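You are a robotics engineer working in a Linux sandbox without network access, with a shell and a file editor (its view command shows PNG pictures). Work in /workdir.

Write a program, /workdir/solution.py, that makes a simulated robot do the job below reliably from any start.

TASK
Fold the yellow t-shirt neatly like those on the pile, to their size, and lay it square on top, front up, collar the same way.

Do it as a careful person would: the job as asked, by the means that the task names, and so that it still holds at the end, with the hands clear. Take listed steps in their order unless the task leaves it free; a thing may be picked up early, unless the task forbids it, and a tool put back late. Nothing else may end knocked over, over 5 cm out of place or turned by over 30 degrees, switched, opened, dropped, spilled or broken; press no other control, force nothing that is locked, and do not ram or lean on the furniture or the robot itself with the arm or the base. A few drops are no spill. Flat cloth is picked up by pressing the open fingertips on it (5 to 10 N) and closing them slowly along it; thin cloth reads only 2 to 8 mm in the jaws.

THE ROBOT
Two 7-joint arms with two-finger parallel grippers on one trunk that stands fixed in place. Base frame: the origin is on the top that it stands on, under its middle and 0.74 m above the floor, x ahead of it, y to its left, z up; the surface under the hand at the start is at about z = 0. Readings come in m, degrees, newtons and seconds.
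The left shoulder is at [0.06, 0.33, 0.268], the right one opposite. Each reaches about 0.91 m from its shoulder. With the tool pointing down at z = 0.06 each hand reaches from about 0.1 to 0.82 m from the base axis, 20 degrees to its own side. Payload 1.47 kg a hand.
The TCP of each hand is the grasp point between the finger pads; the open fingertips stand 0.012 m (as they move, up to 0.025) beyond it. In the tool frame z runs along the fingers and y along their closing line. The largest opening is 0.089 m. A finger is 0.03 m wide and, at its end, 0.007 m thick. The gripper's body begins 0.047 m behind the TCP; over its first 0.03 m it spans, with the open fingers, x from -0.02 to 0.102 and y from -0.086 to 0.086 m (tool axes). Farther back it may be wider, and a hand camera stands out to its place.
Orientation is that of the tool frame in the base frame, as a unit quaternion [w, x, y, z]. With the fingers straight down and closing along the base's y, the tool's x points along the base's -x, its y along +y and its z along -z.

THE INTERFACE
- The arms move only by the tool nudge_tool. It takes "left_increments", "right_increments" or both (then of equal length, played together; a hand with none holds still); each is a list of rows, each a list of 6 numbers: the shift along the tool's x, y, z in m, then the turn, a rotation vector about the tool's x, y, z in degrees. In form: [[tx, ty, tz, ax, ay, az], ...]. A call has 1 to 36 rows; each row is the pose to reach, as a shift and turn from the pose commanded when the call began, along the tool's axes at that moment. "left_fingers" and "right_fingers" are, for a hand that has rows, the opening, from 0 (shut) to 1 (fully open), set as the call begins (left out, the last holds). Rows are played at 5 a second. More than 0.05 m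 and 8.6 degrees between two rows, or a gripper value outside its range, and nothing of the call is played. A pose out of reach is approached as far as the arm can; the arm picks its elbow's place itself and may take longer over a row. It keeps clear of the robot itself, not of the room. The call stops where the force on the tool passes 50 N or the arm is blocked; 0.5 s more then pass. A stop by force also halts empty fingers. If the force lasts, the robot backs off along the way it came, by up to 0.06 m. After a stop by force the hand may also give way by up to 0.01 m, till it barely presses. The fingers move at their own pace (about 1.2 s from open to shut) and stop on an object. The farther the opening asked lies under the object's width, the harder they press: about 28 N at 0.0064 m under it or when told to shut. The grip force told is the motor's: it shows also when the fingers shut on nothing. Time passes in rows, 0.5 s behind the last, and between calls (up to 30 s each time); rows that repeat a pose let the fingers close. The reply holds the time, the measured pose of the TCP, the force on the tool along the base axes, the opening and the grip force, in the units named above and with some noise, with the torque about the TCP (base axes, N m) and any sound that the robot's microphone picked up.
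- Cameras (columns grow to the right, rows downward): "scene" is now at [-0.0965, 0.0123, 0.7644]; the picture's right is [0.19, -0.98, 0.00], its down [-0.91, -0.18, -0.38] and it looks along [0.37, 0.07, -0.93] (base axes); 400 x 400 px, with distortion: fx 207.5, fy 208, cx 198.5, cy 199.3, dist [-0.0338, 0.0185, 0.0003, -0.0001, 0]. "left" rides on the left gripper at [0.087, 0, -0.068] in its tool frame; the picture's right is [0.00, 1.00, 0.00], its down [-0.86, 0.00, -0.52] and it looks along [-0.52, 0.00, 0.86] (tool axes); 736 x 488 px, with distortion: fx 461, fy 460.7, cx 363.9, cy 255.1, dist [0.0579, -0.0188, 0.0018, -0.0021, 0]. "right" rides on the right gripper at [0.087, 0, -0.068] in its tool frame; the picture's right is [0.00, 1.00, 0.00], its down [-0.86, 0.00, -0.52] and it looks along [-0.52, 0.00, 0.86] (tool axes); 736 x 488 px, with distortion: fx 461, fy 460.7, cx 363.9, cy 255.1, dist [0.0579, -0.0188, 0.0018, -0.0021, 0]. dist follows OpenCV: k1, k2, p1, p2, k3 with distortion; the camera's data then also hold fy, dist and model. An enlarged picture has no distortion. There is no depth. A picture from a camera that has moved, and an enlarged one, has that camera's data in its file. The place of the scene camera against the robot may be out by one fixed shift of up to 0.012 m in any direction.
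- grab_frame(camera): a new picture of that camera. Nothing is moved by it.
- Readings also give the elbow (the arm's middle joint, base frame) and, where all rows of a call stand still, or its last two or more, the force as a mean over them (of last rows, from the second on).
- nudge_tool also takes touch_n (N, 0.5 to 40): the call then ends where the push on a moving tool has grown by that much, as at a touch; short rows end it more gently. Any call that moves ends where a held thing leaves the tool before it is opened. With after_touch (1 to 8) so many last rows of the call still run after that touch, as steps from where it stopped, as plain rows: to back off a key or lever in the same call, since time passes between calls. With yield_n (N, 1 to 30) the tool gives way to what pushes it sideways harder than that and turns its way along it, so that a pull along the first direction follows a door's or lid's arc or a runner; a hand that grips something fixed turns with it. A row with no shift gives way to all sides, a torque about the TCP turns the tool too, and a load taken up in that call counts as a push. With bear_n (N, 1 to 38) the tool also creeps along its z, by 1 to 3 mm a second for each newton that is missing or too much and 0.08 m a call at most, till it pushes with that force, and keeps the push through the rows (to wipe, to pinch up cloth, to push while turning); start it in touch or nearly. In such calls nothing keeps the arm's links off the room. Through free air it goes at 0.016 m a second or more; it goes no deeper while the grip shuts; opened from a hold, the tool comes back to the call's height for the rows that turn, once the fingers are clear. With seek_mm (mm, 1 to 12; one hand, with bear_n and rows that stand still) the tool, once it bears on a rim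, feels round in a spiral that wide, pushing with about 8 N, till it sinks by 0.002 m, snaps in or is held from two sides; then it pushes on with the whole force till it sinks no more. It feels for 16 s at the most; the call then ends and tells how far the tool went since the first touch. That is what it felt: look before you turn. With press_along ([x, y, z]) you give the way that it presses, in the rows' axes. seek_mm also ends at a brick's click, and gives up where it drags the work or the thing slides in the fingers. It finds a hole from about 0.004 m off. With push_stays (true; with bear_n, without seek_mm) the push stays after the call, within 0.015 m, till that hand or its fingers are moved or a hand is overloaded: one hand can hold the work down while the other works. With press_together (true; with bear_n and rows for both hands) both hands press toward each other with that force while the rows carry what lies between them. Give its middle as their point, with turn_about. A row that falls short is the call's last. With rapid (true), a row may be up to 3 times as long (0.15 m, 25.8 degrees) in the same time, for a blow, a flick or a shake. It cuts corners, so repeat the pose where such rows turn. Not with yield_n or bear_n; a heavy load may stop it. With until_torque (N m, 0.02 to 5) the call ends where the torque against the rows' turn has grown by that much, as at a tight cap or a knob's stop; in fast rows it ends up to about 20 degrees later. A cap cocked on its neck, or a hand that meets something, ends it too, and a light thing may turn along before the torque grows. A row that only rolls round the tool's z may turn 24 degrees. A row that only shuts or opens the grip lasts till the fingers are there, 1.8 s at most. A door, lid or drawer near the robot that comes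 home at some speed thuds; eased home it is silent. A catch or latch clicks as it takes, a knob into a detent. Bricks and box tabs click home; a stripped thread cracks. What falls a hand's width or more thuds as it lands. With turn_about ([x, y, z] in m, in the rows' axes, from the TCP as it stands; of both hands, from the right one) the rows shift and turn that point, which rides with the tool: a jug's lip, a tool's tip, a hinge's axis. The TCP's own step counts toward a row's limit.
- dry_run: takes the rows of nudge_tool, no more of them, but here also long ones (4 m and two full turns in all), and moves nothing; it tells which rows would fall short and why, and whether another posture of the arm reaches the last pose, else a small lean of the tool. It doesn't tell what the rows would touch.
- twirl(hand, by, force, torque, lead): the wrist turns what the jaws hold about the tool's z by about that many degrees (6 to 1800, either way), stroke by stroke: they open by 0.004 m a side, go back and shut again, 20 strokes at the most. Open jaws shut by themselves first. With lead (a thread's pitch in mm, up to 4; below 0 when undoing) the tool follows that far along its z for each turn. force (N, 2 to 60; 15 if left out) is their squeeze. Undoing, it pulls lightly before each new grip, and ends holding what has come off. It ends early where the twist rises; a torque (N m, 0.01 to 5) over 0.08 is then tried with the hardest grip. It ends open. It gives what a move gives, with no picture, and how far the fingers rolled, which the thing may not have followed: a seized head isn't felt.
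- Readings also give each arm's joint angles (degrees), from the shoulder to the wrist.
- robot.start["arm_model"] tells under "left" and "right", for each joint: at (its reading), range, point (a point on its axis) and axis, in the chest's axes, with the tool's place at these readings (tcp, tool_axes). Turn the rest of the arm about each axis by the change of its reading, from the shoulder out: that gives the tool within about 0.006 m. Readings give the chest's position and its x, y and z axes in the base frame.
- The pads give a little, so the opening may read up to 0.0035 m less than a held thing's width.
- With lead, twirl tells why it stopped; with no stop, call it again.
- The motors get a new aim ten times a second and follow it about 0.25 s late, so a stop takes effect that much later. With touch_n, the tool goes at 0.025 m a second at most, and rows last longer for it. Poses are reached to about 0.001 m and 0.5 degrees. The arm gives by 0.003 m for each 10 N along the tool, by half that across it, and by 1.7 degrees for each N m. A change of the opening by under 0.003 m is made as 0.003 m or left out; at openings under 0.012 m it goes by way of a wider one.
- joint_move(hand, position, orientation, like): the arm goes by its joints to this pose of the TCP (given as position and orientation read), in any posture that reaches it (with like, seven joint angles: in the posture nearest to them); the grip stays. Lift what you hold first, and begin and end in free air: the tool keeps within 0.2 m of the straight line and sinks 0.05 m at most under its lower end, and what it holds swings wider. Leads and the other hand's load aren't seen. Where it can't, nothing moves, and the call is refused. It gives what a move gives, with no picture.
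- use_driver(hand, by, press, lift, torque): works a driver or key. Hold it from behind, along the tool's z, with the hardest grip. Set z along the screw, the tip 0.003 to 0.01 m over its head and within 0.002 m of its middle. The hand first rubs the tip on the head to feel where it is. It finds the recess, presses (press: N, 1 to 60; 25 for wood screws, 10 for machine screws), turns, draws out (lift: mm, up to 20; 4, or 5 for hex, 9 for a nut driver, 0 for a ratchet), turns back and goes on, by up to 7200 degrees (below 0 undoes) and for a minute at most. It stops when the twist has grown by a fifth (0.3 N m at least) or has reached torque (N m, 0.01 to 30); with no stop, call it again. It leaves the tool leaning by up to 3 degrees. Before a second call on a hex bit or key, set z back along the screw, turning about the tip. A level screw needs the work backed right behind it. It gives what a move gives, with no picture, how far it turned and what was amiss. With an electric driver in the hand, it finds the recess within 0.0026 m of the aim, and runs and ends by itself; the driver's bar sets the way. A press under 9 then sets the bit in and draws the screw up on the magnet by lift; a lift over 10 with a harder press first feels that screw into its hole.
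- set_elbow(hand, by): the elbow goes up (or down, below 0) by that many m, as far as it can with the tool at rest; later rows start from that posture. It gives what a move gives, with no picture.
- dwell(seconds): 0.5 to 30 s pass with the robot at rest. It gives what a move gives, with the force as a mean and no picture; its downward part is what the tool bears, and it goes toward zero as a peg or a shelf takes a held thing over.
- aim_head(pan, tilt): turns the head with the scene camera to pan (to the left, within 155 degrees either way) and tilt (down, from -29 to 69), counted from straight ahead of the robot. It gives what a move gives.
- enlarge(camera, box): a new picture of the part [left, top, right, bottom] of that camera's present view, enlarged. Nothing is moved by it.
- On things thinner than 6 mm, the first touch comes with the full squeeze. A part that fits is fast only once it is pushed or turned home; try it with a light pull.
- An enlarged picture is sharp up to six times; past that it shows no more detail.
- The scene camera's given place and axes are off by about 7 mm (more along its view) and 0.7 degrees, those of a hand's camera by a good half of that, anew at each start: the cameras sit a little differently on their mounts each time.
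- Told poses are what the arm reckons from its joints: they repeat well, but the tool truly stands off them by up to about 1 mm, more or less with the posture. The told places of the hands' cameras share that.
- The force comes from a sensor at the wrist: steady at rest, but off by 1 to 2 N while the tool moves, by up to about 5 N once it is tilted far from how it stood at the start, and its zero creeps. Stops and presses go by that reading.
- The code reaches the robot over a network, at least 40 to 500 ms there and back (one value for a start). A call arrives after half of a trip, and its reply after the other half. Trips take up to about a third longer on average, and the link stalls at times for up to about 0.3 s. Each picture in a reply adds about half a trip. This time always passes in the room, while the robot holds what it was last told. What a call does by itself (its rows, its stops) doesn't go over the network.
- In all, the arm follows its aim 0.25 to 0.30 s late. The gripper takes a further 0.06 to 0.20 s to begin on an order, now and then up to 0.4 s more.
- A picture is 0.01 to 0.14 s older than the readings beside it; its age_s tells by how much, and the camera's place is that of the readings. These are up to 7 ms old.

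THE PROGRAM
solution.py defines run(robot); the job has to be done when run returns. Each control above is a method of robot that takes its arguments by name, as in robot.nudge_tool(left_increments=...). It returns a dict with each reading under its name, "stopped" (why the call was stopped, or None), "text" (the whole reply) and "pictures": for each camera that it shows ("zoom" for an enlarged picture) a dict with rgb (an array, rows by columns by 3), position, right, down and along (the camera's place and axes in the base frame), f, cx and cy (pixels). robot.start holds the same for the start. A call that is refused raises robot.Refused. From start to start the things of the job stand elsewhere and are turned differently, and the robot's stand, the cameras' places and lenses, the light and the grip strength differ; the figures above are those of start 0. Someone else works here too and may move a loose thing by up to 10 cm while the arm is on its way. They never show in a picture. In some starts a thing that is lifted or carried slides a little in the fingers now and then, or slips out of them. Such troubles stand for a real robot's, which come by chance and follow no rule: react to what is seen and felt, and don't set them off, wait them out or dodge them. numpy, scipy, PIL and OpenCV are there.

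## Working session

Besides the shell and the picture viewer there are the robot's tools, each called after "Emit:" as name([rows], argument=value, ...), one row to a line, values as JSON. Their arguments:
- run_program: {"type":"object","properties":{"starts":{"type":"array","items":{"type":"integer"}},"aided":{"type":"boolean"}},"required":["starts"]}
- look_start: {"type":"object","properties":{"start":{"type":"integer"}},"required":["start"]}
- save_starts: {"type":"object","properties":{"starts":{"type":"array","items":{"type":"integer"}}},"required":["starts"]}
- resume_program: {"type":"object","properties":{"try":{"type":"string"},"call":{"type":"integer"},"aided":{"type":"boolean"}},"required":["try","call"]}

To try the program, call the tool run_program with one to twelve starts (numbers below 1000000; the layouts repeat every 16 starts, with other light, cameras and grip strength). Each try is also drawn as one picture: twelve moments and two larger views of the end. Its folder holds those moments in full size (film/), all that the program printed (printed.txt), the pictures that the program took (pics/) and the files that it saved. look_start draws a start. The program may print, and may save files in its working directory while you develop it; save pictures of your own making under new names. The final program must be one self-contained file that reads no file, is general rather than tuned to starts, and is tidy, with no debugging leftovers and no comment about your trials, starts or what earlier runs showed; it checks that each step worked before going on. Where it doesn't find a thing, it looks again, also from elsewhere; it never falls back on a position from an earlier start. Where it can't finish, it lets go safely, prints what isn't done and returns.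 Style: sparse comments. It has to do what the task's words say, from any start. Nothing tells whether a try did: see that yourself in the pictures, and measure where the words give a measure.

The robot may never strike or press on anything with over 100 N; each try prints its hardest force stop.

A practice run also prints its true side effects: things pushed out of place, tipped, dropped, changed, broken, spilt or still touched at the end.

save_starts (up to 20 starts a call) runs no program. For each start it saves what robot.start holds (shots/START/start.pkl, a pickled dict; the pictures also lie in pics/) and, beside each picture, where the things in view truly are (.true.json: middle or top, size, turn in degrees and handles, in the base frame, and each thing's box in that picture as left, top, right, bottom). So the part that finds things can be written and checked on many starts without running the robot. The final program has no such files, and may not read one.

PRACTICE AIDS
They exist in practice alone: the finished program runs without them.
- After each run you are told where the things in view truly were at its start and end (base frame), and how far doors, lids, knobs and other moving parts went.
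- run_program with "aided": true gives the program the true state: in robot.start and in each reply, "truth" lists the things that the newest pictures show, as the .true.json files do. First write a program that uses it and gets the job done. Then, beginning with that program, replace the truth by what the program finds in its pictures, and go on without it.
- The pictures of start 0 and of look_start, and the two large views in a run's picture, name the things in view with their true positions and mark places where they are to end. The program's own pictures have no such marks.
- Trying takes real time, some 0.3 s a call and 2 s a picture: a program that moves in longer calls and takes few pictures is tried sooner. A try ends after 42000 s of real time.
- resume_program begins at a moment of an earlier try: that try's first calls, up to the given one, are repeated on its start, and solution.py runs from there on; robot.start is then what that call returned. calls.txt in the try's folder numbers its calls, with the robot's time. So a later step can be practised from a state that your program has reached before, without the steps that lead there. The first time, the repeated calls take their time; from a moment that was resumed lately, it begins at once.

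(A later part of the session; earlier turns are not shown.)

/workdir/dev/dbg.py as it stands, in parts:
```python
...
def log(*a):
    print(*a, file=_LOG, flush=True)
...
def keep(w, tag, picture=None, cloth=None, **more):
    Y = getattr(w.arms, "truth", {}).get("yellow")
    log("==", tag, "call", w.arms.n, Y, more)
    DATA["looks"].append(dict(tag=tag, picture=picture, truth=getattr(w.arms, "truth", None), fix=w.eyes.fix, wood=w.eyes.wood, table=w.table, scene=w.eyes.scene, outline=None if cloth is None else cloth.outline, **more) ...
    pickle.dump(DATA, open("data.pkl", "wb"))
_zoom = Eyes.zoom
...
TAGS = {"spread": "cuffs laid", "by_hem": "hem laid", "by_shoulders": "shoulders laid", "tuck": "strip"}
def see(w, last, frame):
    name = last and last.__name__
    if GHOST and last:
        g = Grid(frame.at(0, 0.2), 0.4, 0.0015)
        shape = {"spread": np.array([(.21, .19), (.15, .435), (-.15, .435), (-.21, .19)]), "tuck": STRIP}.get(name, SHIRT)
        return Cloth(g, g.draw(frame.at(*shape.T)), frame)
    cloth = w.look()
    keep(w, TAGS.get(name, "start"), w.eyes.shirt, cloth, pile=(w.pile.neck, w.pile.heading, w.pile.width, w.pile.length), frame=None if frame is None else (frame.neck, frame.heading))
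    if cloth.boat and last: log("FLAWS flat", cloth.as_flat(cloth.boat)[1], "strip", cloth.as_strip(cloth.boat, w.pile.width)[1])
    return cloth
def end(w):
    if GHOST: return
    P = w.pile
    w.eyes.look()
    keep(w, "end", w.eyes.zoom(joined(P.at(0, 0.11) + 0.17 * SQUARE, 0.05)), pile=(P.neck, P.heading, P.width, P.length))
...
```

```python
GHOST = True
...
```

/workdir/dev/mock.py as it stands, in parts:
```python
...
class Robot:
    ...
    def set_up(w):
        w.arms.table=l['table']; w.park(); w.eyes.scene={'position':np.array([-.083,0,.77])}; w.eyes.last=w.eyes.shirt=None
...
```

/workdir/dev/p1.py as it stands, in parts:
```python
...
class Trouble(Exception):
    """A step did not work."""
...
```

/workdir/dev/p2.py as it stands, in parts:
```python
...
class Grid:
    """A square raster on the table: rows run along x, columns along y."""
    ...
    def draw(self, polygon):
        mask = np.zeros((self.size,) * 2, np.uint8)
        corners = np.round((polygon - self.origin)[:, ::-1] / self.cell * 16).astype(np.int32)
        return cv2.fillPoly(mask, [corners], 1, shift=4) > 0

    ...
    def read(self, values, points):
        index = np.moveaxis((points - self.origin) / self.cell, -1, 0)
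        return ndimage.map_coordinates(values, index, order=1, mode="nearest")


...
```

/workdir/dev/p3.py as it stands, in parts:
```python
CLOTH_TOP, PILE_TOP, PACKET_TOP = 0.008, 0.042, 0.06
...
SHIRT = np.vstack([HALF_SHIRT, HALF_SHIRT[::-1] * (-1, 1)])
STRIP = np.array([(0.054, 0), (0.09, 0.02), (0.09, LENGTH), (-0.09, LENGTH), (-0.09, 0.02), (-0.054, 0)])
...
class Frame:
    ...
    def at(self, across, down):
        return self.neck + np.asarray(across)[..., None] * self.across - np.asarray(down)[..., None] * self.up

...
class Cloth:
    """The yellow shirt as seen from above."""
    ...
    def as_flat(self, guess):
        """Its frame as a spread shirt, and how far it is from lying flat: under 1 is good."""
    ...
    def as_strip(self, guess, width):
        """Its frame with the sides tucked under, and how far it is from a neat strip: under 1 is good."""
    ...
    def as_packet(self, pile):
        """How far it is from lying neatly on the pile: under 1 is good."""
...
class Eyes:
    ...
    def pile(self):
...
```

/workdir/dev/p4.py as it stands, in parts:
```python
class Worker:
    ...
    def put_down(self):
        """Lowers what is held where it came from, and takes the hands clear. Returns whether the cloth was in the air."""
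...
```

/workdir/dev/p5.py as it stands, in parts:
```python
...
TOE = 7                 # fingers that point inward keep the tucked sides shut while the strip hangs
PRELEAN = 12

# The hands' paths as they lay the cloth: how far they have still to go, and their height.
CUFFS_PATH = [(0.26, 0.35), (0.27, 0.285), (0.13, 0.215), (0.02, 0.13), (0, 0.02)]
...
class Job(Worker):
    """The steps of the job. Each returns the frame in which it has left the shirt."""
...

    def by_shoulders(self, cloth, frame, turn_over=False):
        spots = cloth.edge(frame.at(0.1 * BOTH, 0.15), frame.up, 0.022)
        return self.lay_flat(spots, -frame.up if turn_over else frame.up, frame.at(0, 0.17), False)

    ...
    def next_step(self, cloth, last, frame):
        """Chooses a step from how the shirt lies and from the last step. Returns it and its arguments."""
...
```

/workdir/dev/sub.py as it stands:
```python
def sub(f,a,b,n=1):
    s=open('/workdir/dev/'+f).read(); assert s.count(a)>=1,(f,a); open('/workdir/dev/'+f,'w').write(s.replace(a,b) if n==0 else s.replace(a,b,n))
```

```bash
cd /workdir/dev; cat p3.py p4.py
```

```text
CLOTH_TOP, PILE_TOP, PACKET_TOP = 0.008, 0.042, 0.06
LENGTH = 0.435          # of the shirt, from its neck to its hem
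HULL = 0.162            # from the neck down to the hull of the printed boat
SAIL_SLANT = 10.0       # the larger sail stands to one side of the mast
# Half of the flat shirt's outline: across from its middle line, and down from its neck.
HALF_SHIRT = np.array([(0.054, 0), (0.13, 0.04), (0.215, 0.085), (0.185, 0.175), (0.157, 0.18), (0.157, LENGTH)])
SHIRT = np.vstack([HALF_SHIRT, HALF_SHIRT[::-1] * (-1, 1)])
STRIP = np.array([(0.054, 0), (0.09, 0.02), (0.09, LENGTH), (-0.09, LENGTH), (-0.09, 0.02), (-0.054, 0)])
SQUARE = np.array([(1, 1), (1, -1), (-1, -1), (-1, 1)])
BOTH = np.array([1, -1])


class Frame:
    """Places on a shirt: across to the left of its collar's direction, and down from its neck."""

    def __init__(self, neck, heading):
        self.neck, self.heading = np.asarray(neck, float), np.asarray(heading, float)
        self.up = unit(heading)
        self.across = left_of(self.up)

    def __getitem__(self, index):
        return Frame(self.neck[index], self.heading[index])

    def at(self, across, down):
        return self.neck + np.asarray(across)[..., None] * self.across - np.asarray(down)[..., None] * self.up

    def local(self, points):
        return dot(points - self.neck, self.across), dot(self.neck - points, self.up)


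class Pile(Frame):
    def __init__(self, neck, heading, width, length):
        super().__init__(neck, heading)
        self.width, self.length = width, length
        self.corners = self.at(SQUARE[:, 0] * width / 2, (1 + SQUARE[:, 1]) * length / 2)


def yellow(colour):
    return (colour[..., 1] < -0.28) & (colour[..., 0] > -0.1)


def blue(colour):
    return (colour[..., 1] > 0.35) & (colour[..., 0] < -0.25) & (colour[..., 1] + 0.35 * colour[..., 0] > 0.2)


def red(colour):
    return colour[..., 0] > 0.4


def white(colour):
    return (colour[..., 1] > 0.05) & (colour[..., 2] > 0.05) & (colour[..., 0] > -0.22)


def bare(colour):
    return np.all(abs(colour - (0, 0, -0.2)) < (0.08, 0.1, 0.45), -1)


def find_boat(grid, colour, mask):
    """The rough frame of a shirt whose print shows, or None."""
    hull = largest(opened(red(colour) & mask, 1))
    if hull.sum() * grid.cell ** 2 < 4e-4:
        return None
    middle = grid.xy[hull].mean(0)
    sails = opened(white(colour) & mask & (norm(grid.xy - middle) < 0.08), 1)
    if sails.sum() * grid.cell ** 2 < 6e-4:
        return None
    heading = angle(grid.xy[sails].mean(0) - middle) + SAIL_SLANT
    return Frame(middle + HULL * unit(heading), heading)


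class Cloth:
    """The yellow shirt as seen from above."""

    def __init__(self, grid, mask, boat=None):
        self.grid, self.mask, self.boat = grid, mask, boat
        self.points = grid.xy[mask]
        self.outline = grid.outline(mask)
        self.centre = self.points.mean(0)
        self.distance = grid.cell * (ndimage.distance_transform_edt(~mask) - ndimage.distance_transform_edt(mask))

    def inward(self, point, reach=0.03):
        way = self.points[norm(self.points - point) < reach].mean(0) - point
        return way / norm(way)

    def farthest(self, way):
        return self.outline[np.argmax(self.outline @ way)]

    def ends(self):
        rim = self.outline[::2]
        return rim[list(np.unravel_index(np.argmax(norm(rim[:, None] - rim)), (len(rim),) * 2))]

    def gaps(self, points):
        """How far the points lie outside the outline; negative inside."""
        return self.grid.read(self.distance, points)

    def reach(self, starts, way):
        """How far the cloth goes on from each start."""
        steps = np.arange(0, 0.5, 0.001)
        return steps[np.argmax(self.gaps(starts[..., None, :] + steps[:, None] * way) > 0, -1)]

    def edge(self, starts, way, inset=0):
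        return starts + (self.reach(starts, way) - inset)[..., None] * way

    def sides(self, frame, downs):
        """How far it reaches to the left and to the right of the frame's middle line."""
        return np.array([self.reach(frame.at(0, downs), side * frame.across) for side in BOTH])

    def fit(self, guess, shape):
        """The frame near the guess in which the shape lies best on the outline."""
        rim = np.concatenate(np.linspace(shape, np.roll(shape, -1, 0), 6, endpoint=False)).T
        fits = [optimize.least_squares(lambda x: self.gaps(Frame(x[:2], x[2]).at(*rim)),
                                       [*(guess.at(0, HULL) + HULL * unit(heading)), heading],
                                       loss="soft_l1", f_scale=0.005, x_scale=(0.01, 0.01, 3))
                for heading in guess.heading + np.array([0, -12, 12])]
        x = min(fits, key=lambda fit: fit.cost).x
        return Frame(x[:2], x[2])

    def squared(self, guess, shape, downs):
        """The frame midway between the sides, with its neck at the collar's end."""
        frame = self.fit(guess, shape)
        left, right = self.sides(frame, downs)
        slope, shift = stats.siegelslopes((left - right) / 2, downs)
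        frame = Frame(frame.at(shift, 0), frame.heading - np.degrees(slope))
        across, down = frame.local(self.outline)
        collar = [down[abs(across - 0.05 * side) < 0.03].min(initial=1) for side in BOTH]
        return Frame(frame.at(0, np.mean(collar)), frame.heading)

    def off_middle(self, frame):
        return frame.local(self.boat.at(0, HULL))[0] if self.boat else 0.0

    def as_flat(self, guess):
        """Its frame as a spread shirt, and how far it is from lying flat: under 1 is good."""
        downs = np.linspace(0.23, 0.38, 7)
        frame = self.squared(guess, SHIRT, downs)
        lengths = [self.reach(frame.at(0.09 * BOTH, 0.2), way * frame.up) for way in BOTH]
        flaws = [(self.sides(frame, downs) - 0.157) / 0.022, (lengths[0] - 0.175) / 0.025, (lengths[1] + 0.2 - LENGTH) / 0.03,
                 self.off_middle(frame) / 0.016]
        return frame, np.array([np.max(np.abs(flaw)) for flaw in flaws])

    def as_strip(self, guess, width):
        """Its frame with the sides tucked under, and how far it is from a neat strip: under 1 is good."""
        downs = np.linspace(0.06, 0.39, 12)
        frame = self.squared(guess, STRIP, downs)
        sides = self.sides(frame, downs)
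        across, down = frame.local(self.outline)
        flaws = [(sides.sum(0).mean() - width) / 0.035, (abs(across).max() - sides.mean()) / 0.025, (down.max() - LENGTH) / 0.03,
                 self.off_middle(frame) / 0.022]
        return frame, np.abs(flaws)

    def as_packet(self, pile):
        """How far it is from lying neatly on the pile: under 1 is good."""
        sides = self.sides(pile, np.linspace(0.05, 0.19, 8))
        across, down = pile.local(self.outline)
        bulges = np.array([across.max(), -across.min()]) - np.median(sides, 1)
        flaws = [(sides - pile.width / 2) / 0.028, bulges / 0.02, down.min() / 0.028, (down.max() - pile.length) / 0.028,
                 wrap(self.boat.heading - pile.heading) / 20 if self.boat else 9]
        return np.array([np.max(np.abs(flaw)) for flaw in flaws])


class Eyes:
    """Finds the pile and the shirt."""

    def __init__(self, arms, wood):
        self.arms, self.wood = arms, wood
        self.fix = np.zeros(6)
        self.scene = None

    def grab(self):
        return corrected(self.arms.call("grab_frame", camera="scene")["pictures"]["scene"], self.fix)

    def look(self):
        self.scene = self.grab()

    def zoom(self, points):
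        uv = project(self.scene, points)
        limit = np.array(self.scene["rgb"].shape[1::-1]) - 1
        half = np.clip(np.ptp(uv, axis=0).max() / 2, 33, limit.min() / 2)
        middle = np.clip((uv.min(0) + uv.max(0)) / 2, half, limit - half)
        box = [int(v) for v in (*(middle - half), *(middle + half))]
        return corrected(self.arms.call("enlarge", camera="scene", box=box)["pictures"]["zoom"], self.fix)

    def colours(self, picture, grid, z):
        return tint(sample(picture, joined(grid.xy, z))) - self.wood

    def patch(self, test, z):
        """The largest patch on the table that passes the test, on a coarse raster."""
        grid = Grid(self.arms.table.mean(0), 0.8, 0.005)
        return grid, largest(closed(opened(test(self.colours(self.scene, grid, z)) & grid.draw(self.arms.table), 1), 4))

    def close_up(self, test, z):
        """A fine raster round that patch, and its colours."""
        coarse, patch = self.patch(test, z)
        if patch.sum() * coarse.cell ** 2 < 0.008:
            raise Trouble(f"the {test.__name__} shirt is not in sight")
        low, high = coarse.xy[patch].min(0) - 0.04, coarse.xy[patch].max(0) + 0.04
        grid = Grid((low + high) / 2, max(high - low) / 2, 0.0015)
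        hull = coarse.outline(cv2.dilate(patch.astype(np.uint8), disc(8)))
        return grid, self.colours(self.zoom(joined(hull, z)), grid, z)

    def moved(self, test, z):
        """Whether a new picture shows the bare table where that patch was."""
        grid, patch = self.patch(test, z)
        return opened(patch & bare(self.colours(self.grab(), grid, z)), 2).sum() * grid.cell ** 2 > 0.0012

    def pile(self):
        grid, colour = self.close_up(blue, PILE_TOP - 0.006)
        top = ndimage.binary_fill_holes(largest(opened(blue(colour), 2)))
        boat = find_boat(grid, colour, cv2.erode(top.astype(np.uint8), disc(10)) > 0)
        if not boat:
            raise Trouble("the front of the pile's top shirt is hidden")
        rim = grid.outline(top)

        def box(heading):
            across, down = Frame((0, 0), heading).local(rim)
            return np.percentile(across, [4, 96]) + (-0.006, 0.006), np.percentile(down, [0.5, 96]) + (-0.005, 0.005)

        heading = min(boat.heading + np.arange(-15, 15, 0.5), key=lambda h: np.prod(np.ptp(box(h), axis=1)))
        across, down = box(heading)
        return Pile(Frame((0, 0), heading).at(across.mean(), down[0]), wrap(heading), np.ptp(across), np.ptp(down))

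    def cloth(self, z=CLOTH_TOP):
        grid, colour = self.close_up(yellow, z)
        plain = opened(yellow(colour) & grid.draw(self.arms.table), 1)
        printed = closed(plain, 20) & (red(colour) | blue(colour) | white(colour))
        mask = ndimage.binary_fill_holes(largest(closed(plain | opened(printed, 2), 3)))
        return Cloth(grid, mask, find_boat(grid, colour, mask))

    def carved(self, cloth, hand):
        """Takes away what the hand's camera shows to be bare table, so that raised folds do not widen the outline."""
        rgb = sample(self.arms.call("grab_frame", camera=hand)["pictures"][hand], joined(cloth.grid.xy, 0.004))
        colour, lit = tint(rgb), rgb.max(-1) > 50
        if (lit & ~cloth.mask).sum() < 1000:
            return cloth
        colour -= np.median(colour[lit & ~cloth.mask], 0)
        table = lit & np.all(abs(colour - (0, 0, -0.25)) < (0.12, 0.2, 0.5), -1)
        table = cv2.erode(largest(opened(table, 2)).astype(np.uint8), disc(2)) > 0
        return Cloth(cloth.grid, largest(opened(cloth.mask & ~table, 2)))


# A line is [x, y, z of the middle between the fingertips, turn, width].
# At a turn of 0 the left hand is straight to the left of the right one.

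def line_between(left, right, z):
    return joined((left + right) / 2, z, wrap(angle(left - right) - 90), norm(left - right))


def tips_of(line):
    half = line[..., 4:] / 2 * unit(line[..., 3] + 90)
    return {hand: joined(line[..., :2] + SIDE[hand] * half, line[..., 2]) for hand in HANDS}


def lines_along(frame, facing, width, path):
    """Lines across the frame at each (down, z). With a facing of 1, the left hand is on the frame's left."""
    return [joined(frame.at(0, down), z, wrap(frame.heading + 90 * (facing - 1)), width) for down, z in path]


def within_twist(hand, tips, heading):
    way = azimuth(hand, tips)
    return way + np.clip(heading - way, -MAX_TWIST, MAX_TWIST)


def poses_on(line, offsets, toes):
    """The hands' poses on a line: turned against it by the offsets, with the fingers leaning inward by the toes."""
    poses = {}
    for (hand, tips), toe in zip(tips_of(line).items(), toes):
        heading = within_twist(hand, tips, offsets[hand] + line[..., 3])
        poses[hand] = joined(tips, heading, *toe * unit(line[..., 3] - 90 * SIDE[hand]).T)
    return poses


def cramp(hand, tips):
    """How much too near the robot the fingertips are for the elbow to stay in front."""
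    own, other, post = (norm(tips[..., :2] - at) for at in (BASE[hand], BASE[hand] * (1, -1), 0))
    return (0.02 * over(own - 0.6) + 0.25 * over(0.31 - own) + over(0.27 - own)
            + 0.1 * over(0.32 - other) + over(0.26 - other) + 0.1 * over(0.22 - post))


def grips(table, lines, skew=0):
    """The four ways to pinch at the first line, and what each costs on all lines.

    A way is each hand's heading against the line's turn. With no skew, the jaws close across the line.
    """
    offsets, cost = {}, 0
    for k, line in enumerate(lines):
        line, poses, down = line[..., None, :], {}, k in (0, len(lines) - 1)
        for (hand, tips), flips in zip(tips_of(line).items(), ([0, 0, 180, 180], [0, 180, 0, 180])):
            if k == 0:
                way = azimuth(hand, tips) - line[..., 3]
                offsets[hand] = way + wrap(90 + skew + np.array(flips) - way)
            heading = offsets[hand] + line[..., 3]
            pose = poses[hand] = upright(hand, tips, within_twist(hand, tips, heading))
            lean, uneven = norm(pose[..., 4:]), abs(dot(pose[..., 4:], left_of(unit(heading))))
            cost = cost + cramp(hand, tips) + 1e-4 * lean + 2e-3 * over(lean - (12 if k == 0 else 30)) + 5e-5 * over(abs(heading - azimuth(hand, tips)) - 130)
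            cost = cost + (5e-4 + 1.5e-3 * down) * abs(pose[..., 3] - heading) + 1e-3 * down * uneven
        turn = abs(line[..., 3])
        cost = cost + faults(table, poses, over(0.165 - line[..., 4])).sum(-1) + 2e-4 * over(turn - 60) + 3e-3 * over(turn - 90)
    return offsets, cost


def least_cost(table, *lines, skew=0):
    return grips(table, lines, skew)[1].min(-1)


def crowding(table, pile, points):
    """How far cloth at these points would come too near the table's edge, the pile or the robot."""
    posts = np.array([BASE["left"], BASE["right"], (0.02, 0)])
    rooms = np.min([inside(table, points), -inside(pile.corners, points) - 0.01,
                    np.minimum(points[..., 0] - 0.04, norm(points[..., None, :] - posts).min(-1) - 0.07)], -1)
    return np.tensordot((2, 4, 2), over(0.012 - rooms), 1) + 0.15 * over(0.05 - rooms.min(0))


def placements(table, pile, footprint, hands):
    """Frames in which the footprint (across, down) fits on the table and the hands end clear of the pile, and their costs."""
    rim = np.concatenate(np.linspace(footprint, np.roll(footprint, -1, 0), 3, endpoint=False))
    points = np.concatenate([rim, (rim[::3] + footprint.mean(0)) / 2, [footprint.mean(0)]])
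    x, y, heading = np.mgrid[0.06:0.8:0.02, -0.6:0.61:0.02, -180:180:10].reshape(3, -1)
    frames = Frame(joined(x[:, None], y), heading)
    frames = frames[inside(table, frames.neck) > 0]
    cost = crowding(table, pile, frames[:, None].at(*points.T))
    cost += 4 * over(0.035 + inside(pile.corners, frames[:, None].at(*hands))).max(-1)
    best = np.argsort(cost)[:max(np.sum(cost < 0.02), 2500)]
    return frames[best], cost[best]


class Lay:
    """A way to lay held cloth down: the hands' path as (down, z), and the frames in which it may be run.

    A frame's neck is where the hands end, and its heading is the way they travel.
    The sequel tells what each frame will cost in the next step.
    """

    def __init__(self, table, path, width, frames, costs, sequel=None, skew=0):
        self.table, self.path, self.width, self.sequel, self.skew = table, path, width, sequel, skew
        self.frames, self.costs = frames, costs

    def best(self, facing, start=None):
        """The cheapest plan with this facing, from a pinch at the start line if there is one."""
        keep = np.flatnonzero(abs(wrap(self.frames.heading + 90 * (facing - 1))) <= 110)[:4000]
        if not len(keep):
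            return None
        lines = lines_along(self.frames[keep], facing, self.width, [self.path[k] for k in (0, 2, -1)])
        start = lines[0] if start is None else start
        offsets, cost = grips(self.table, [start, (start + lines[0]) / 2, *lines], self.skew)
        shift = lines[0] - start
        cost = cost + (self.costs[keep] + 0.01 * norm(shift[:, :2]) + 3e-5 * abs(shift[:, 3]))[:, None]
        short = np.argsort(cost.min(-1))[:1200]
        keep, cost = keep[short], cost[short]
        if self.sequel:
            cost = cost + self.sequel(self.frames[keep])[:, None]
        row, way = np.unravel_index(np.argmin(cost), cost.shape)
        return Plan(cost[row, way], start, {hand: offsets[hand][..., way] for hand in HANDS}, self.frames[keep[row]], facing)

    def plan(self, spots, lead):
        """The best plan to pinch at two spots. The side of them to which lead points goes ahead."""
        starts = [line_between(*ends, 0) for ends in (spots, spots[::-1])]
        plans = [self.best(np.sign(dot(lead, unit(start[3]))), start) for start in starts if abs(start[3]) <= 120]
        if not any(plans):
            raise Trouble("the hands cannot lay the cloth from there")
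        return min(filter(None, plans), key=lambda plan: plan.cost)


class Plan:
    """Where the hands pinch and how they are turned, and the frame in which they then lay the cloth."""

    def __init__(self, cost, line, offsets, frame, facing):
        self.cost, self.line, self.offsets, self.frame, self.facing = cost, line, offsets, frame, facing

    def lines(self, width, path):
        return lines_along(self.frame, self.facing, width, path)


class Worker:
    """What the hands do with cloth, whatever the step."""

    def __init__(self, robot):
        table, wood = find_table(robot.start["pictures"]["scene"])
        self.arms = Arms(robot, table)
        self.eyes = Eyes(self.arms, wood)
        self.pile = None
        self.held = {}
        self.refuge = None

    @property
    def table(self):
        return self.arms.table

    def go(self, goals, **options):
        self.check_arrival(goals, self.arms.move(goals, **options))

    def check_arrival(self, goals, stopped):
        miss = max(norm(self.arms.pose(hand)[:3] - way[-1][:3]) for hand, way in goals.items())
        if miss > 0.02:
            raise Trouble(f"a hand fell short by {miss:.2f} m: {stopped}")

    def travel(self, poses):
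        """Moves the empty hands one after the other, first the one that has room."""
        def blocked(hand):
            return faults(self.table, {**self.arms.poses(), hand: poses[hand]})[-1]

        for hand in sorted(poses, key=blocked):
            if norm((self.arms.pose(hand) - poses[hand]) * (1, 1, 1, 1e-3, 1e-3, 1e-3)) > 0.005:
                self.check_arrival({hand: [poses[hand]]}, self.arms.travel(hand, poses[hand]))

    def park(self, opening=None):
        """Takes the hands up and out of the camera's way."""
        lifted, parked = {}, {}
        for hand, pose in self.arms.poses().items():
            ways = -SIDE[hand] * np.arange(0, 60, 5)
            spots = BASE[hand] + 0.34 * unit(ways)
            best = np.argmax(np.minimum(inside(self.table, spots), 0.15))
            pointing = axes(pose)[2]
            pose[:3] += pointing * over(0.15 - pose[2]) / min(pointing[2], -0.7)
            lifted[hand] = [pose]
            parked[hand] = joined(spots[best], 0.33, np.clip(pose[3], ways[best] - 90, ways[best] + 90), 0, 0)
        self.arms.move(lifted, opening=opening)
        self.travel(parked)

    def set_up(self):
        """Finds the table, and the scene camera's true place from where it sees the fingertips."""
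        self.arms.call("aim_head", pan=0, tilt=60)
        self.park(opening=0)
        self.eyes.look()
        eye, middle, sightings = self.eyes.scene["position"][:2], self.table.mean(0), []
        for x, y in ((0.46, 0.28), (0.24, 0.13), (0.42, 0.12)):
            goals = {}
            for hand in HANDS:
                spots = np.linspace((x, SIDE[hand] * y), middle, 20)
                spot = spots[np.argmax(np.minimum(inside(self.table, spots), 0.16))]
                goals[hand] = [joined(spot, 0.14, angle(spot - eye), *(-25 * unit(angle(spot - eye))))]
            self.arms.move(goals)
            for pose in self.arms.poses().values():
                picture = self.eyes.zoom(pose[None, :3])
                *points, match = find_tips(picture, pose)
                if match > 0.85:
                    sightings.append((picture, *points))
            if len(sightings) >= 4:
                break
        self.eyes.fix = camera_fix(sightings)
        self.park(opening=OPEN)
        self.eyes.look()
        self.arms.table, self.eyes.wood = find_table(self.eyes.scene)

    def look_behind(self, cloth):
        """Looks back at the cloth from its far side with a hand's camera."""
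        way = angle(cloth.centre - self.eyes.scene["position"][:2])
        views = [(hand, upright(hand, joined(cloth.centre + 0.12 * unit(way + turn), 0.27), way + turn), turn)
                 for hand in HANDS for turn in (0, -30, 30)]
        hand, pose, _ = min(views, key=lambda v: faults(self.table, {v[0]: v[1]}).sum() + 1e-4 * abs(v[2])
                            + 1e-3 * norm(v[1][4:]) + 0.01 * norm(v[1][:2] - BASE[v[0]]))
        self.travel({hand: pose})
        return self.eyes.carved(cloth, hand)

    def press_and_shut(self, hands, force):
        for _ in range(4):
            self.arms.stay(hands, 4, bear_n=force)
            if min(self.arms.force(hand)[2] for hand in hands) > 0.6 * force:
                break
        for _ in range(3):
            self.arms.stay(hands, 1, 0, bear_n=force)
            if max(map(self.arms.width, hands)) < 0.01:
                break

    def pinch(self, plan, z, opening, least, force=6, bends=(0, 0), toes=(0, 0), retry=(0, 0)):
        """Presses the open fingertips on the cloth and shuts them, again where they hold less than the least."""
        arms = self.arms
        ways = {}
        for hand, pose in poses_on(plan.line, plan.offsets, toes).items():
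            floor = z + PACKET_TOP * (inside(self.pile.corners, pose[:2]) > -0.02)
            hover = np.interp(norm(pose[:2] - BASE[hand]), (0.27, 0.36), (0.22, 0.11))      # a folded arm arrives with its elbow askew
            ways[hand] = joined(pose[:2], floor + np.linspace(hover, 0, 4), pose[3] + bends[HANDS.index(hand)], *pose[4:])
        ways = eased(self.table, ways, {}, level=True)
        low = {hand: way[-1] for hand, way in ways.items()}
        self.travel({hand: way[0] for hand, way in ways.items()})
        self.go({hand: [low[hand]] for hand in HANDS}, opening=opening, level=True, step=0.02)
        if self.eyes.moved(yellow, CLOTH_TOP):
            raise Trouble("the shirt has moved")
        self.press_and_shut(HANDS, force)
        thin = [hand for hand in HANDS if arms.width(hand) < least]
        if thin:
            arms.stay(thin, 1, opening + 0.005, bear_n=2)
            arms.move({hand: [low[hand] + (0, 0, 0.01, 0, 0, 0), low[hand] + (*retry, 0, 0, 0, 0)] for hand in thin}, step=0.02)
            self.press_and_shut(thin, force + 2)
        self.held = {hand: pose[3] - self.line()[3] for hand, pose in arms.poses().items()}
        self.refuge = self.line()
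        self.check_hold()

    def line(self):
        left, right = self.arms.poses().values()
        return line_between(left[:2], right[:2], (left[2] + right[2]) / 2)

    def check_hold(self):
        if any(self.arms.width(hand) < 0.001 for hand in self.held):
            raise Trouble("the cloth is not in the fingers")

    def through(self, lines, toe=0):
        """The hands' goals for taking the held cloth through the lines, with the fingers turned inward by toe."""
        keys = np.vstack([self.line(), *lines])
        keys = np.concatenate([np.linspace(a, b, 2 + int(abs(b[3] - a[3]) / 6.4))[1:] for a, b in zip(keys, keys[1:])])
        return poses_on(keys, self.held, (toe, toe))

    def carry(self, lines, toe=0, step=0.035):
        self.go(self.through(lines, toe), step=step, stiff=toe > 0)
        self.check_hold()

    def lift(self, toward, line, toe=0):
        """Peels the held cloth off the table toward a point, and takes it to the line."""
        now = self.line()
        self.carry([joined(toward, line[2], *now[3:]), joined(line[:4], now[4])], toe)

    def tauten(self, most, step):
        """Draws the hands apart till the cloth pulls on them. Returns their distance."""
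        apart = most / 2 * unit(self.line()[3] + 90)
        self.arms.move({hand: [pose + (*(SIDE[hand] * apart), 0, 0, 0, 0)] for hand, pose in self.arms.poses().items()},
                       step=step, touch_n=2.5)
        self.check_hold()
        return self.line()[4]

    def let_go(self, away=(0, 0, 0), opening=0.05):
        self.held = {}
        self.arms.stay(HANDS, 1, opening)
        if np.any(away):
            self.arms.move({hand: [pose + (*away, 0, 0, 0)] for hand, pose in self.arms.poses().items()}, step=0.012)
        self.park()

    def put_down(self):
        """Lowers what is held where it came from, and takes the hands clear. Returns whether the cloth was in the air."""
        now = self.line()
        aloft = bool(self.held) and now[2] > 0.08
        if aloft:
            self.arms.move(self.through([joined(self.refuge[:2], z, self.refuge[3], now[4]) for z in (now[2], self.refuge[2] + 0.06)]))
        self.let_go()
        return aloft
```

```bash
cd /workdir/dev; cat mockall.sh; cat mock*.py | head -150; cat sub.py
```

```text
cd /workdir/dev; (python3 mock.py $1 0 1 2 3 4 5 6 7 > /tmp/a.txt 2>&1 &  python3 mock.py $1 8 9 10 11 12 13 14 15 > /tmp/b.txt 2>&1; wait); cat /tmp/a.txt /tmp/b.txt | cut -c1-330
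import sys,pickle,os
os.chdir('/workdir/dev'); FLOOR=0.0
src=''.join(open(f).read() for f in ('p1.py','p2.py','p3.py','p4.py','p5.py','dbg.py',sys.argv[1],'ghost.py'))
L=pickle.load(open('layouts.pkl','rb')); os.chdir('/tmp'); exec(compile(src,'sol','exec'))
class Robot:
    class Refused(Exception): pass
    def __init__(s,n):
        s.start=pickle.load(open(f'/workdir/shots/{n}/start.pkl','rb')); s.start.setdefault('stopped',None); s.s=dict(s.start)
        s.start['truth']=[L[n]['Y']]; s.tw={h:SIDE[h]*s.s[h+'_joint angles'][6] for h in HANDS}
    def aim_head(s,**k): return s.s
    def joint_move(s,hand,position,orientation,like):
        s.s=dict(s.s); s.s[hand+'_position']=position; s.s[hand+'_orientation']=orientation; s.s[hand+'_joint angles']=like; s.s['time_s']+=3.5
        return s.s
    def nudge_tool(s,**k):
        s.s=dict(s.s); a=Arms(s,None); a.state=s.s
        for h in HANDS:
            rows=k.get(h+'_increments')
            if not rows: continue
            assert len(rows)<=36
            p,R=a.frame(h); lp,lR=p,R; head=a.pose(h)[3]
            for r in rows:
                q,Q=p+R.apply(r[:3]),R*Rotation.from_rotvec(r[3:],degrees=True)
                assert norm(q-lp)<=0.05 and np.degrees((lR.inv()*Q).magnitude())<=8.6,(norm(q-lp),np.degrees((lR.inv()*Q).magnitude()))
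                lp,lR=q,Q; head+=wrap(angle(Q.apply([1,0,0]))-head)
            x,y,z,w=Q.as_quat(); s.s[h+'_position']=q; s.s[h+'_orientation']=[w,x,y,z]; s.s[h+'_joint angles']=[0]*6+[SIDE[h]*(head-azimuth(h,q))]; n=len(rows)
        s.s['time_s']+=0.2*n+0.7
        return s.s
Arms.swivel=lambda s,h:0.0
for n in map(int,sys.argv[2:]):
    l=L[n]; _LOG=open(f'/tmp/mock{n}.txt','w'); t0=time.time()
    def set_up(w):
        w.arms.table=l['table']; w.park(); w.eyes.scene={'position':np.array([-.083,0,.77])}; w.eyes.last=w.eyes.shirt=None
    def look(w):
        w.pile=Pile(l['pile']+0.1145*unit(l['p']),l['p'],0.189,0.229); c=np.array(l['Y']['centre'][:2]); a,b=(np.array(p[:2]) for p in l['Y']['own_corners'][2:])
        e=unit(angle(b-a)+10); g=Grid(c,0.2,0.0015); return Cloth(g,g.draw(np.array([c+.12*e,c+.09*left_of(e),c-.125*e,c-.09*left_of(e)])),None)
    Worker.set_up=set_up; Job.look=look; Eyes.carved=lambda s,c,h:c
    CALLS.clear(); DATA["frames"]=[]; r=Robot(n); run(r); pickle.dump(DATA['frames'],open(f'/tmp/frames{n}.pkl','wb')); _LOG.close(); txt=open(f'/tmp/mock{n}.txt').read()
    print(n,'sim %.0f cpu %.0f'%(r.s['time_s'],time.time()-t0)); lines=txt.splitlines()
    for i,x in enumerate(lines):
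        if 'PLAN' in x or 'STEP' in x: print('  ',x,end='' if 'STEP' in x else '\n')
        if 'FAULTS' in x: print('  ',x,lines[i+1][:50])
    worst=max((norm(a.pose(h)[4:]),h,i) for i,c in enumerate(CALLS) for a in [Arms(r,None)] if not setattr(a,"state",c[2]) for h in HANDS); print("   WORST lean %.0f %s %d"%worst)
    C=CALLS; k=max(i for i,c in enumerate(C) if c[1].get('left_fingers')==0); s=''
    for c in C[k:]:
        if c[0]!='nudge_tool': continue
        a=Arms(r,None); a.state=c[2]; q=np.array(list(a.poses().values())); a=(q[0,:2]-q[1,:2]); a/=norm(a); up=-left_of(a); yaw=wrap(q[:,3]-angle(a),180)
        s+='|z%.2f o %d %d b %d %d y %d %d'%(q[0,2],q[0,4:]@a,-q[1,4:]@a,*(q[:,4:]@up),*yaw)
        if c[1].get('left_fingers'): break
    print('   LEANS',s)
    if 'Traceback' in txt: print(txt[txt.index('Traceback'):])
def sub(f,a,b,n=1):
    s=open('/workdir/dev/'+f).read(); assert s.count(a)>=1,(f,a); open('/workdir/dev/'+f,'w').write(s.replace(a,b) if n==0 else s.replace(a,b,n))
```

```bash
cd /workdir/dev; mkdir -p old/e10; cp p?.py dbg.py old/e10/
cat >> p5.py <<'EOF'

    def packet_flaws(self):
        self.eyes.look()
        return self.eyes.cloth(PACKET_TOP).as_packet(self.pile)

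    def work(self):
        """Takes step after step, each chosen from a new look, till the shirt lies on the pile."""
        self.set_up()
        last = frame = None
        failures = 0
        for _ in range(MAX_STEPS):
            cloth = self.look()
            step, *args = self.next_step(cloth, last, frame) if failures < 2 else (self.spread, cloth)
            try:
                last, frame, failures = step, step(*args), 0
            except (Trouble, self.arms.robot.Refused) as trouble:
                print(f"{step.__name__} did not work: {trouble}")
                failures += 1
                if self.put_down():
                    last = frame = None
            if last == self.stack:
                if self.packet_flaws().max() >= 1:
                    raise Trouble("the shirt lies on the pile, but not neatly")
                return
        raise Trouble("the shirt is not folded")
EOF
python3 - <<'EOF'
from sub import sub
sub('p5.py',"PRELEAN = 12\n","PRELEAN = 12\nMAX_STEPS = 12\n")
EOF
cat > p6.py <<'EOF'


def run(robot):
    job = Job(robot)
    try:
        job.work()
        print("The shirt lies folded on the pile.")
    except (Trouble, robot.Refused) as trouble:
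        print(f"Not done: {trouble}")
        if job.held:
            job.put_down()
EOF
cat > e11.py <<'EOF'


_look, _next, _flaws, _run = Job.look, Job.next_step, Job.packet_flaws, run
def look(w):
    last, frame = getattr(w, "_last", None), getattr(w, "_frame", None)
    name = last
    if GHOST and last:
        g = Grid(frame.at(0, 0.2), 0.4, 0.0015)
        shape = {"spread": np.array([(.21, .19), (.15, .435), (-.15, .435), (-.21, .19)]), "tuck": STRIP}.get(name, SHIRT)
        return Cloth(g, g.draw(frame.at(*shape.T)), frame)
    cloth = (w.mock_look() if GHOST else _look(w))
    keep(w, TAGS.get(name, "start" if name is None else name), w.eyes.shirt, cloth, pile=(w.pile.neck, w.pile.heading, w.pile.width, w.pile.length), frame=None if frame is None else (frame.neck, frame.heading))
    if cloth.boat and last: log("FLAWS flat", cloth.as_flat(cloth.boat)[1], "strip", cloth.as_strip(cloth.boat, w.pile.width)[1])
    return cloth
Job.look = look
def traced(name):
    f = getattr(Job, name)
    def step(w, *a):
        log("STEP", name)
        try:
            frame = f(w, *a)
        except Exception as e:
            log("TROUBLE", name, repr(e)); w._last = "failed " + name; raise
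        w._last, w._frame = name, frame
        DATA.setdefault('frames', []).append((name, frame.neck, frame.heading))
        return frame
    step.__name__ = name
    setattr(Job, name, step)
for _n in ("spread", "by_hem", "by_shoulders", "tuck", "stack"): traced(_n)
def packet_flaws(w):
    if GHOST: return np.zeros(1)
    f = _flaws(w); log("FLAWS packet", f); end(w)
    return f
Job.packet_flaws = packet_flaws
def run(robot):
    try:
        _run(robot)
    except Exception as e:
        log(traceback.format_exc()); print("crashed", e)
    finally:
        pickle.dump(DATA, open("data.pkl", "wb"))
EOF
sed -i "s/'p5.py','dbg.py'/'p5.py','p6.py','dbg.py'/; s/Job.look=look;/Job.mock_look=look;/" mock.py
cat > build.sh <<'EOF'
cd /workdir/dev; (cat p1.py p2.py p3.py p4.py p5.py p6.py dbg.py $1; echo "GHOST = False") > ../solution.py; python3 -c "import ast;ast.parse(open('/workdir/solution.py').read())"
EOF
cat ghost.py; python3 mock.py e11.py 1 8 | cut -c1-300; bash build.sh e11.py
```

```text
GHOST = True
_move, _stay = Arms.move, Arms.stay
def gmove(self, goals, opening=None, step=0.045, level=False, **options):
    if options.pop("touch_n", None):
        a, b = goals["left"][-1], goals["right"][-1]; d = (a - b)[:2] / norm((a - b)[:2]) * (0.05 if step > 0.01 else 0.015)
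        a[:2] -= d; b[:2] += d
    for way in goals.values():
        for p in way: p[2] = max(p[2], FLOOR)
    return _move(self, goals, opening, 0.045, level, **options)
Arms.move = gmove
def gstay(self, hands, rows, opening=None, **o):
    if opening is not None: CALLS.append(('nudge_tool', {'left_fingers': opening}, self.state))
Arms.stay = gstay
Arms.force = lambda self, hand: np.array([0, 0, 6])
Arms.width = lambda self, hand: 0.008
Worker.check_hold = lambda self: None
def go(self, goals, **options): self.arms.move(goals, **options)
Worker.go = go
snap = lambda *a: None
The shirt lies folded on the pile.
1 sim 126 cpu 20
   STEP spread   PLAN cost 0.023 [ 0.286  0.035  0.    53.829  0.215] {'left': -89, 'right': -90} [ 0.28 -0.24] -170.0 -1.0 crowd 0.000 cpu 1.0
   STEP by_hem   PLAN cost 0.617 [ 0.471 -0.207  0.     9.549  0.236] {'left': 0, 'right': 0} [ 0.48 -0.26] -60.0 1.0 crowd 0.005 cpu 1.4
   STEP tuck   PLAN cost 0.596 [ 0.327 -0.15   0.    30.039  0.373] {'left': -90, 'right': 90} [ 0.34 -0.16] -120.0 -1.0 crowd 0.001 cpu 1.9
   PLAN cost 0.590 [ 0.461 -0.073  0.    30.039  0.374] {'left': -90, 'right': 90} [ 0.44 -0.12] 40.0 1.0 crowd 0.000 cpu 1.9
   STEP stack   PLAN cost 0.590 [  0.404  -0.166   0.    -50.197   0.138] {'left': 89, 'right': -90} [0.375 0.262] 346.0 1.0 crowd 0.000 cpu 0.0
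      FAULTS [0.    0.    0.    0.    0.    0.013 0.    0.    0.   ] {'l': [0.18, 0.38, 0.26, 76.0, -34.66, 1.15], 'r': [0.15, 0.25, 0.26, -84.62, -27.26, 5.28]} #49 {} rows=9 t=115.1 real=20 
   WORST lean 30 left 54
   LEANS |z0.02 o 0 0 b 0 0 y 0 0|z0.31 o -7 -6 b 0 -2 y 0 4|z0.31 o -6 -6 b -5 0 y 0 16|z0.31 o -7 -6 b -15 0 y 0 18|z0.31 o -7 -6 b -23 0 y 0 18|z0.31 o -7 -6 b -28 0 y 0 17|z0.24 o -7 0 b -28 -21 y 0 16|z0.06 o -7 -6 b -8 -6 y 0 0|z0.06 o -7 -6 b -8 -6 y 0 0
The shirt lies folded on the pile.
8 sim 123 cpu 20
   STEP spread   PLAN cost 0.010 [ 0.303 -0.203  0.    25.786  0.214] {'left': -89, 'right': -89} [ 0.3  -0.28] -170.0 -1.0 crowd 0.000 cpu 1.1
   STEP by_hem   PLAN cost 0.333 [ 0.491 -0.247  0.     9.549  0.236] {'left': 0, 'right': 0} [ 0.42 -0.44] -70.0 1.0 crowd 0.017 cpu 1.5
   STEP tuck   PLAN cost 0.223 [ 0.289 -0.306  0.    20.275  0.373] {'left': -89, 'right': 90} [ 0.36 -0.3 ] -160.0 -1.0 crowd 0.004 cpu 1.8
   PLAN cost 0.174 [ 0.433 -0.252  0.    20.275  0.375] {'left': -90, 'right': 89} [ 0.48 -0.24] 30.0 1.0 crowd 0.005 cpu 2.0
   STEP stack   PLAN cost 0.129 [  0.437  -0.279   0.    -60.147   0.138] {'left': 89, 'right': -89} [0.413 0.072] 328.0 1.0 crowd 0.000 cpu 0.0
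   WORST lean 44 left 28
   LEANS |z0.02 o 6 -5 b 1 0 y -13 0|z0.31 o -8 -6 b 5 -7 y -13 0|z0.31 o -6 -5 b 0 -9 y -13 6|z0.31 o -6 -6 b -1 -2 y -13 21|z0.31 o -5 -5 b -8 -2 y -13 27|z0.06 o -6 -6 b -2 0 y -13 3|z0.06 o -6 -6 b -2 0 y -13 3
```

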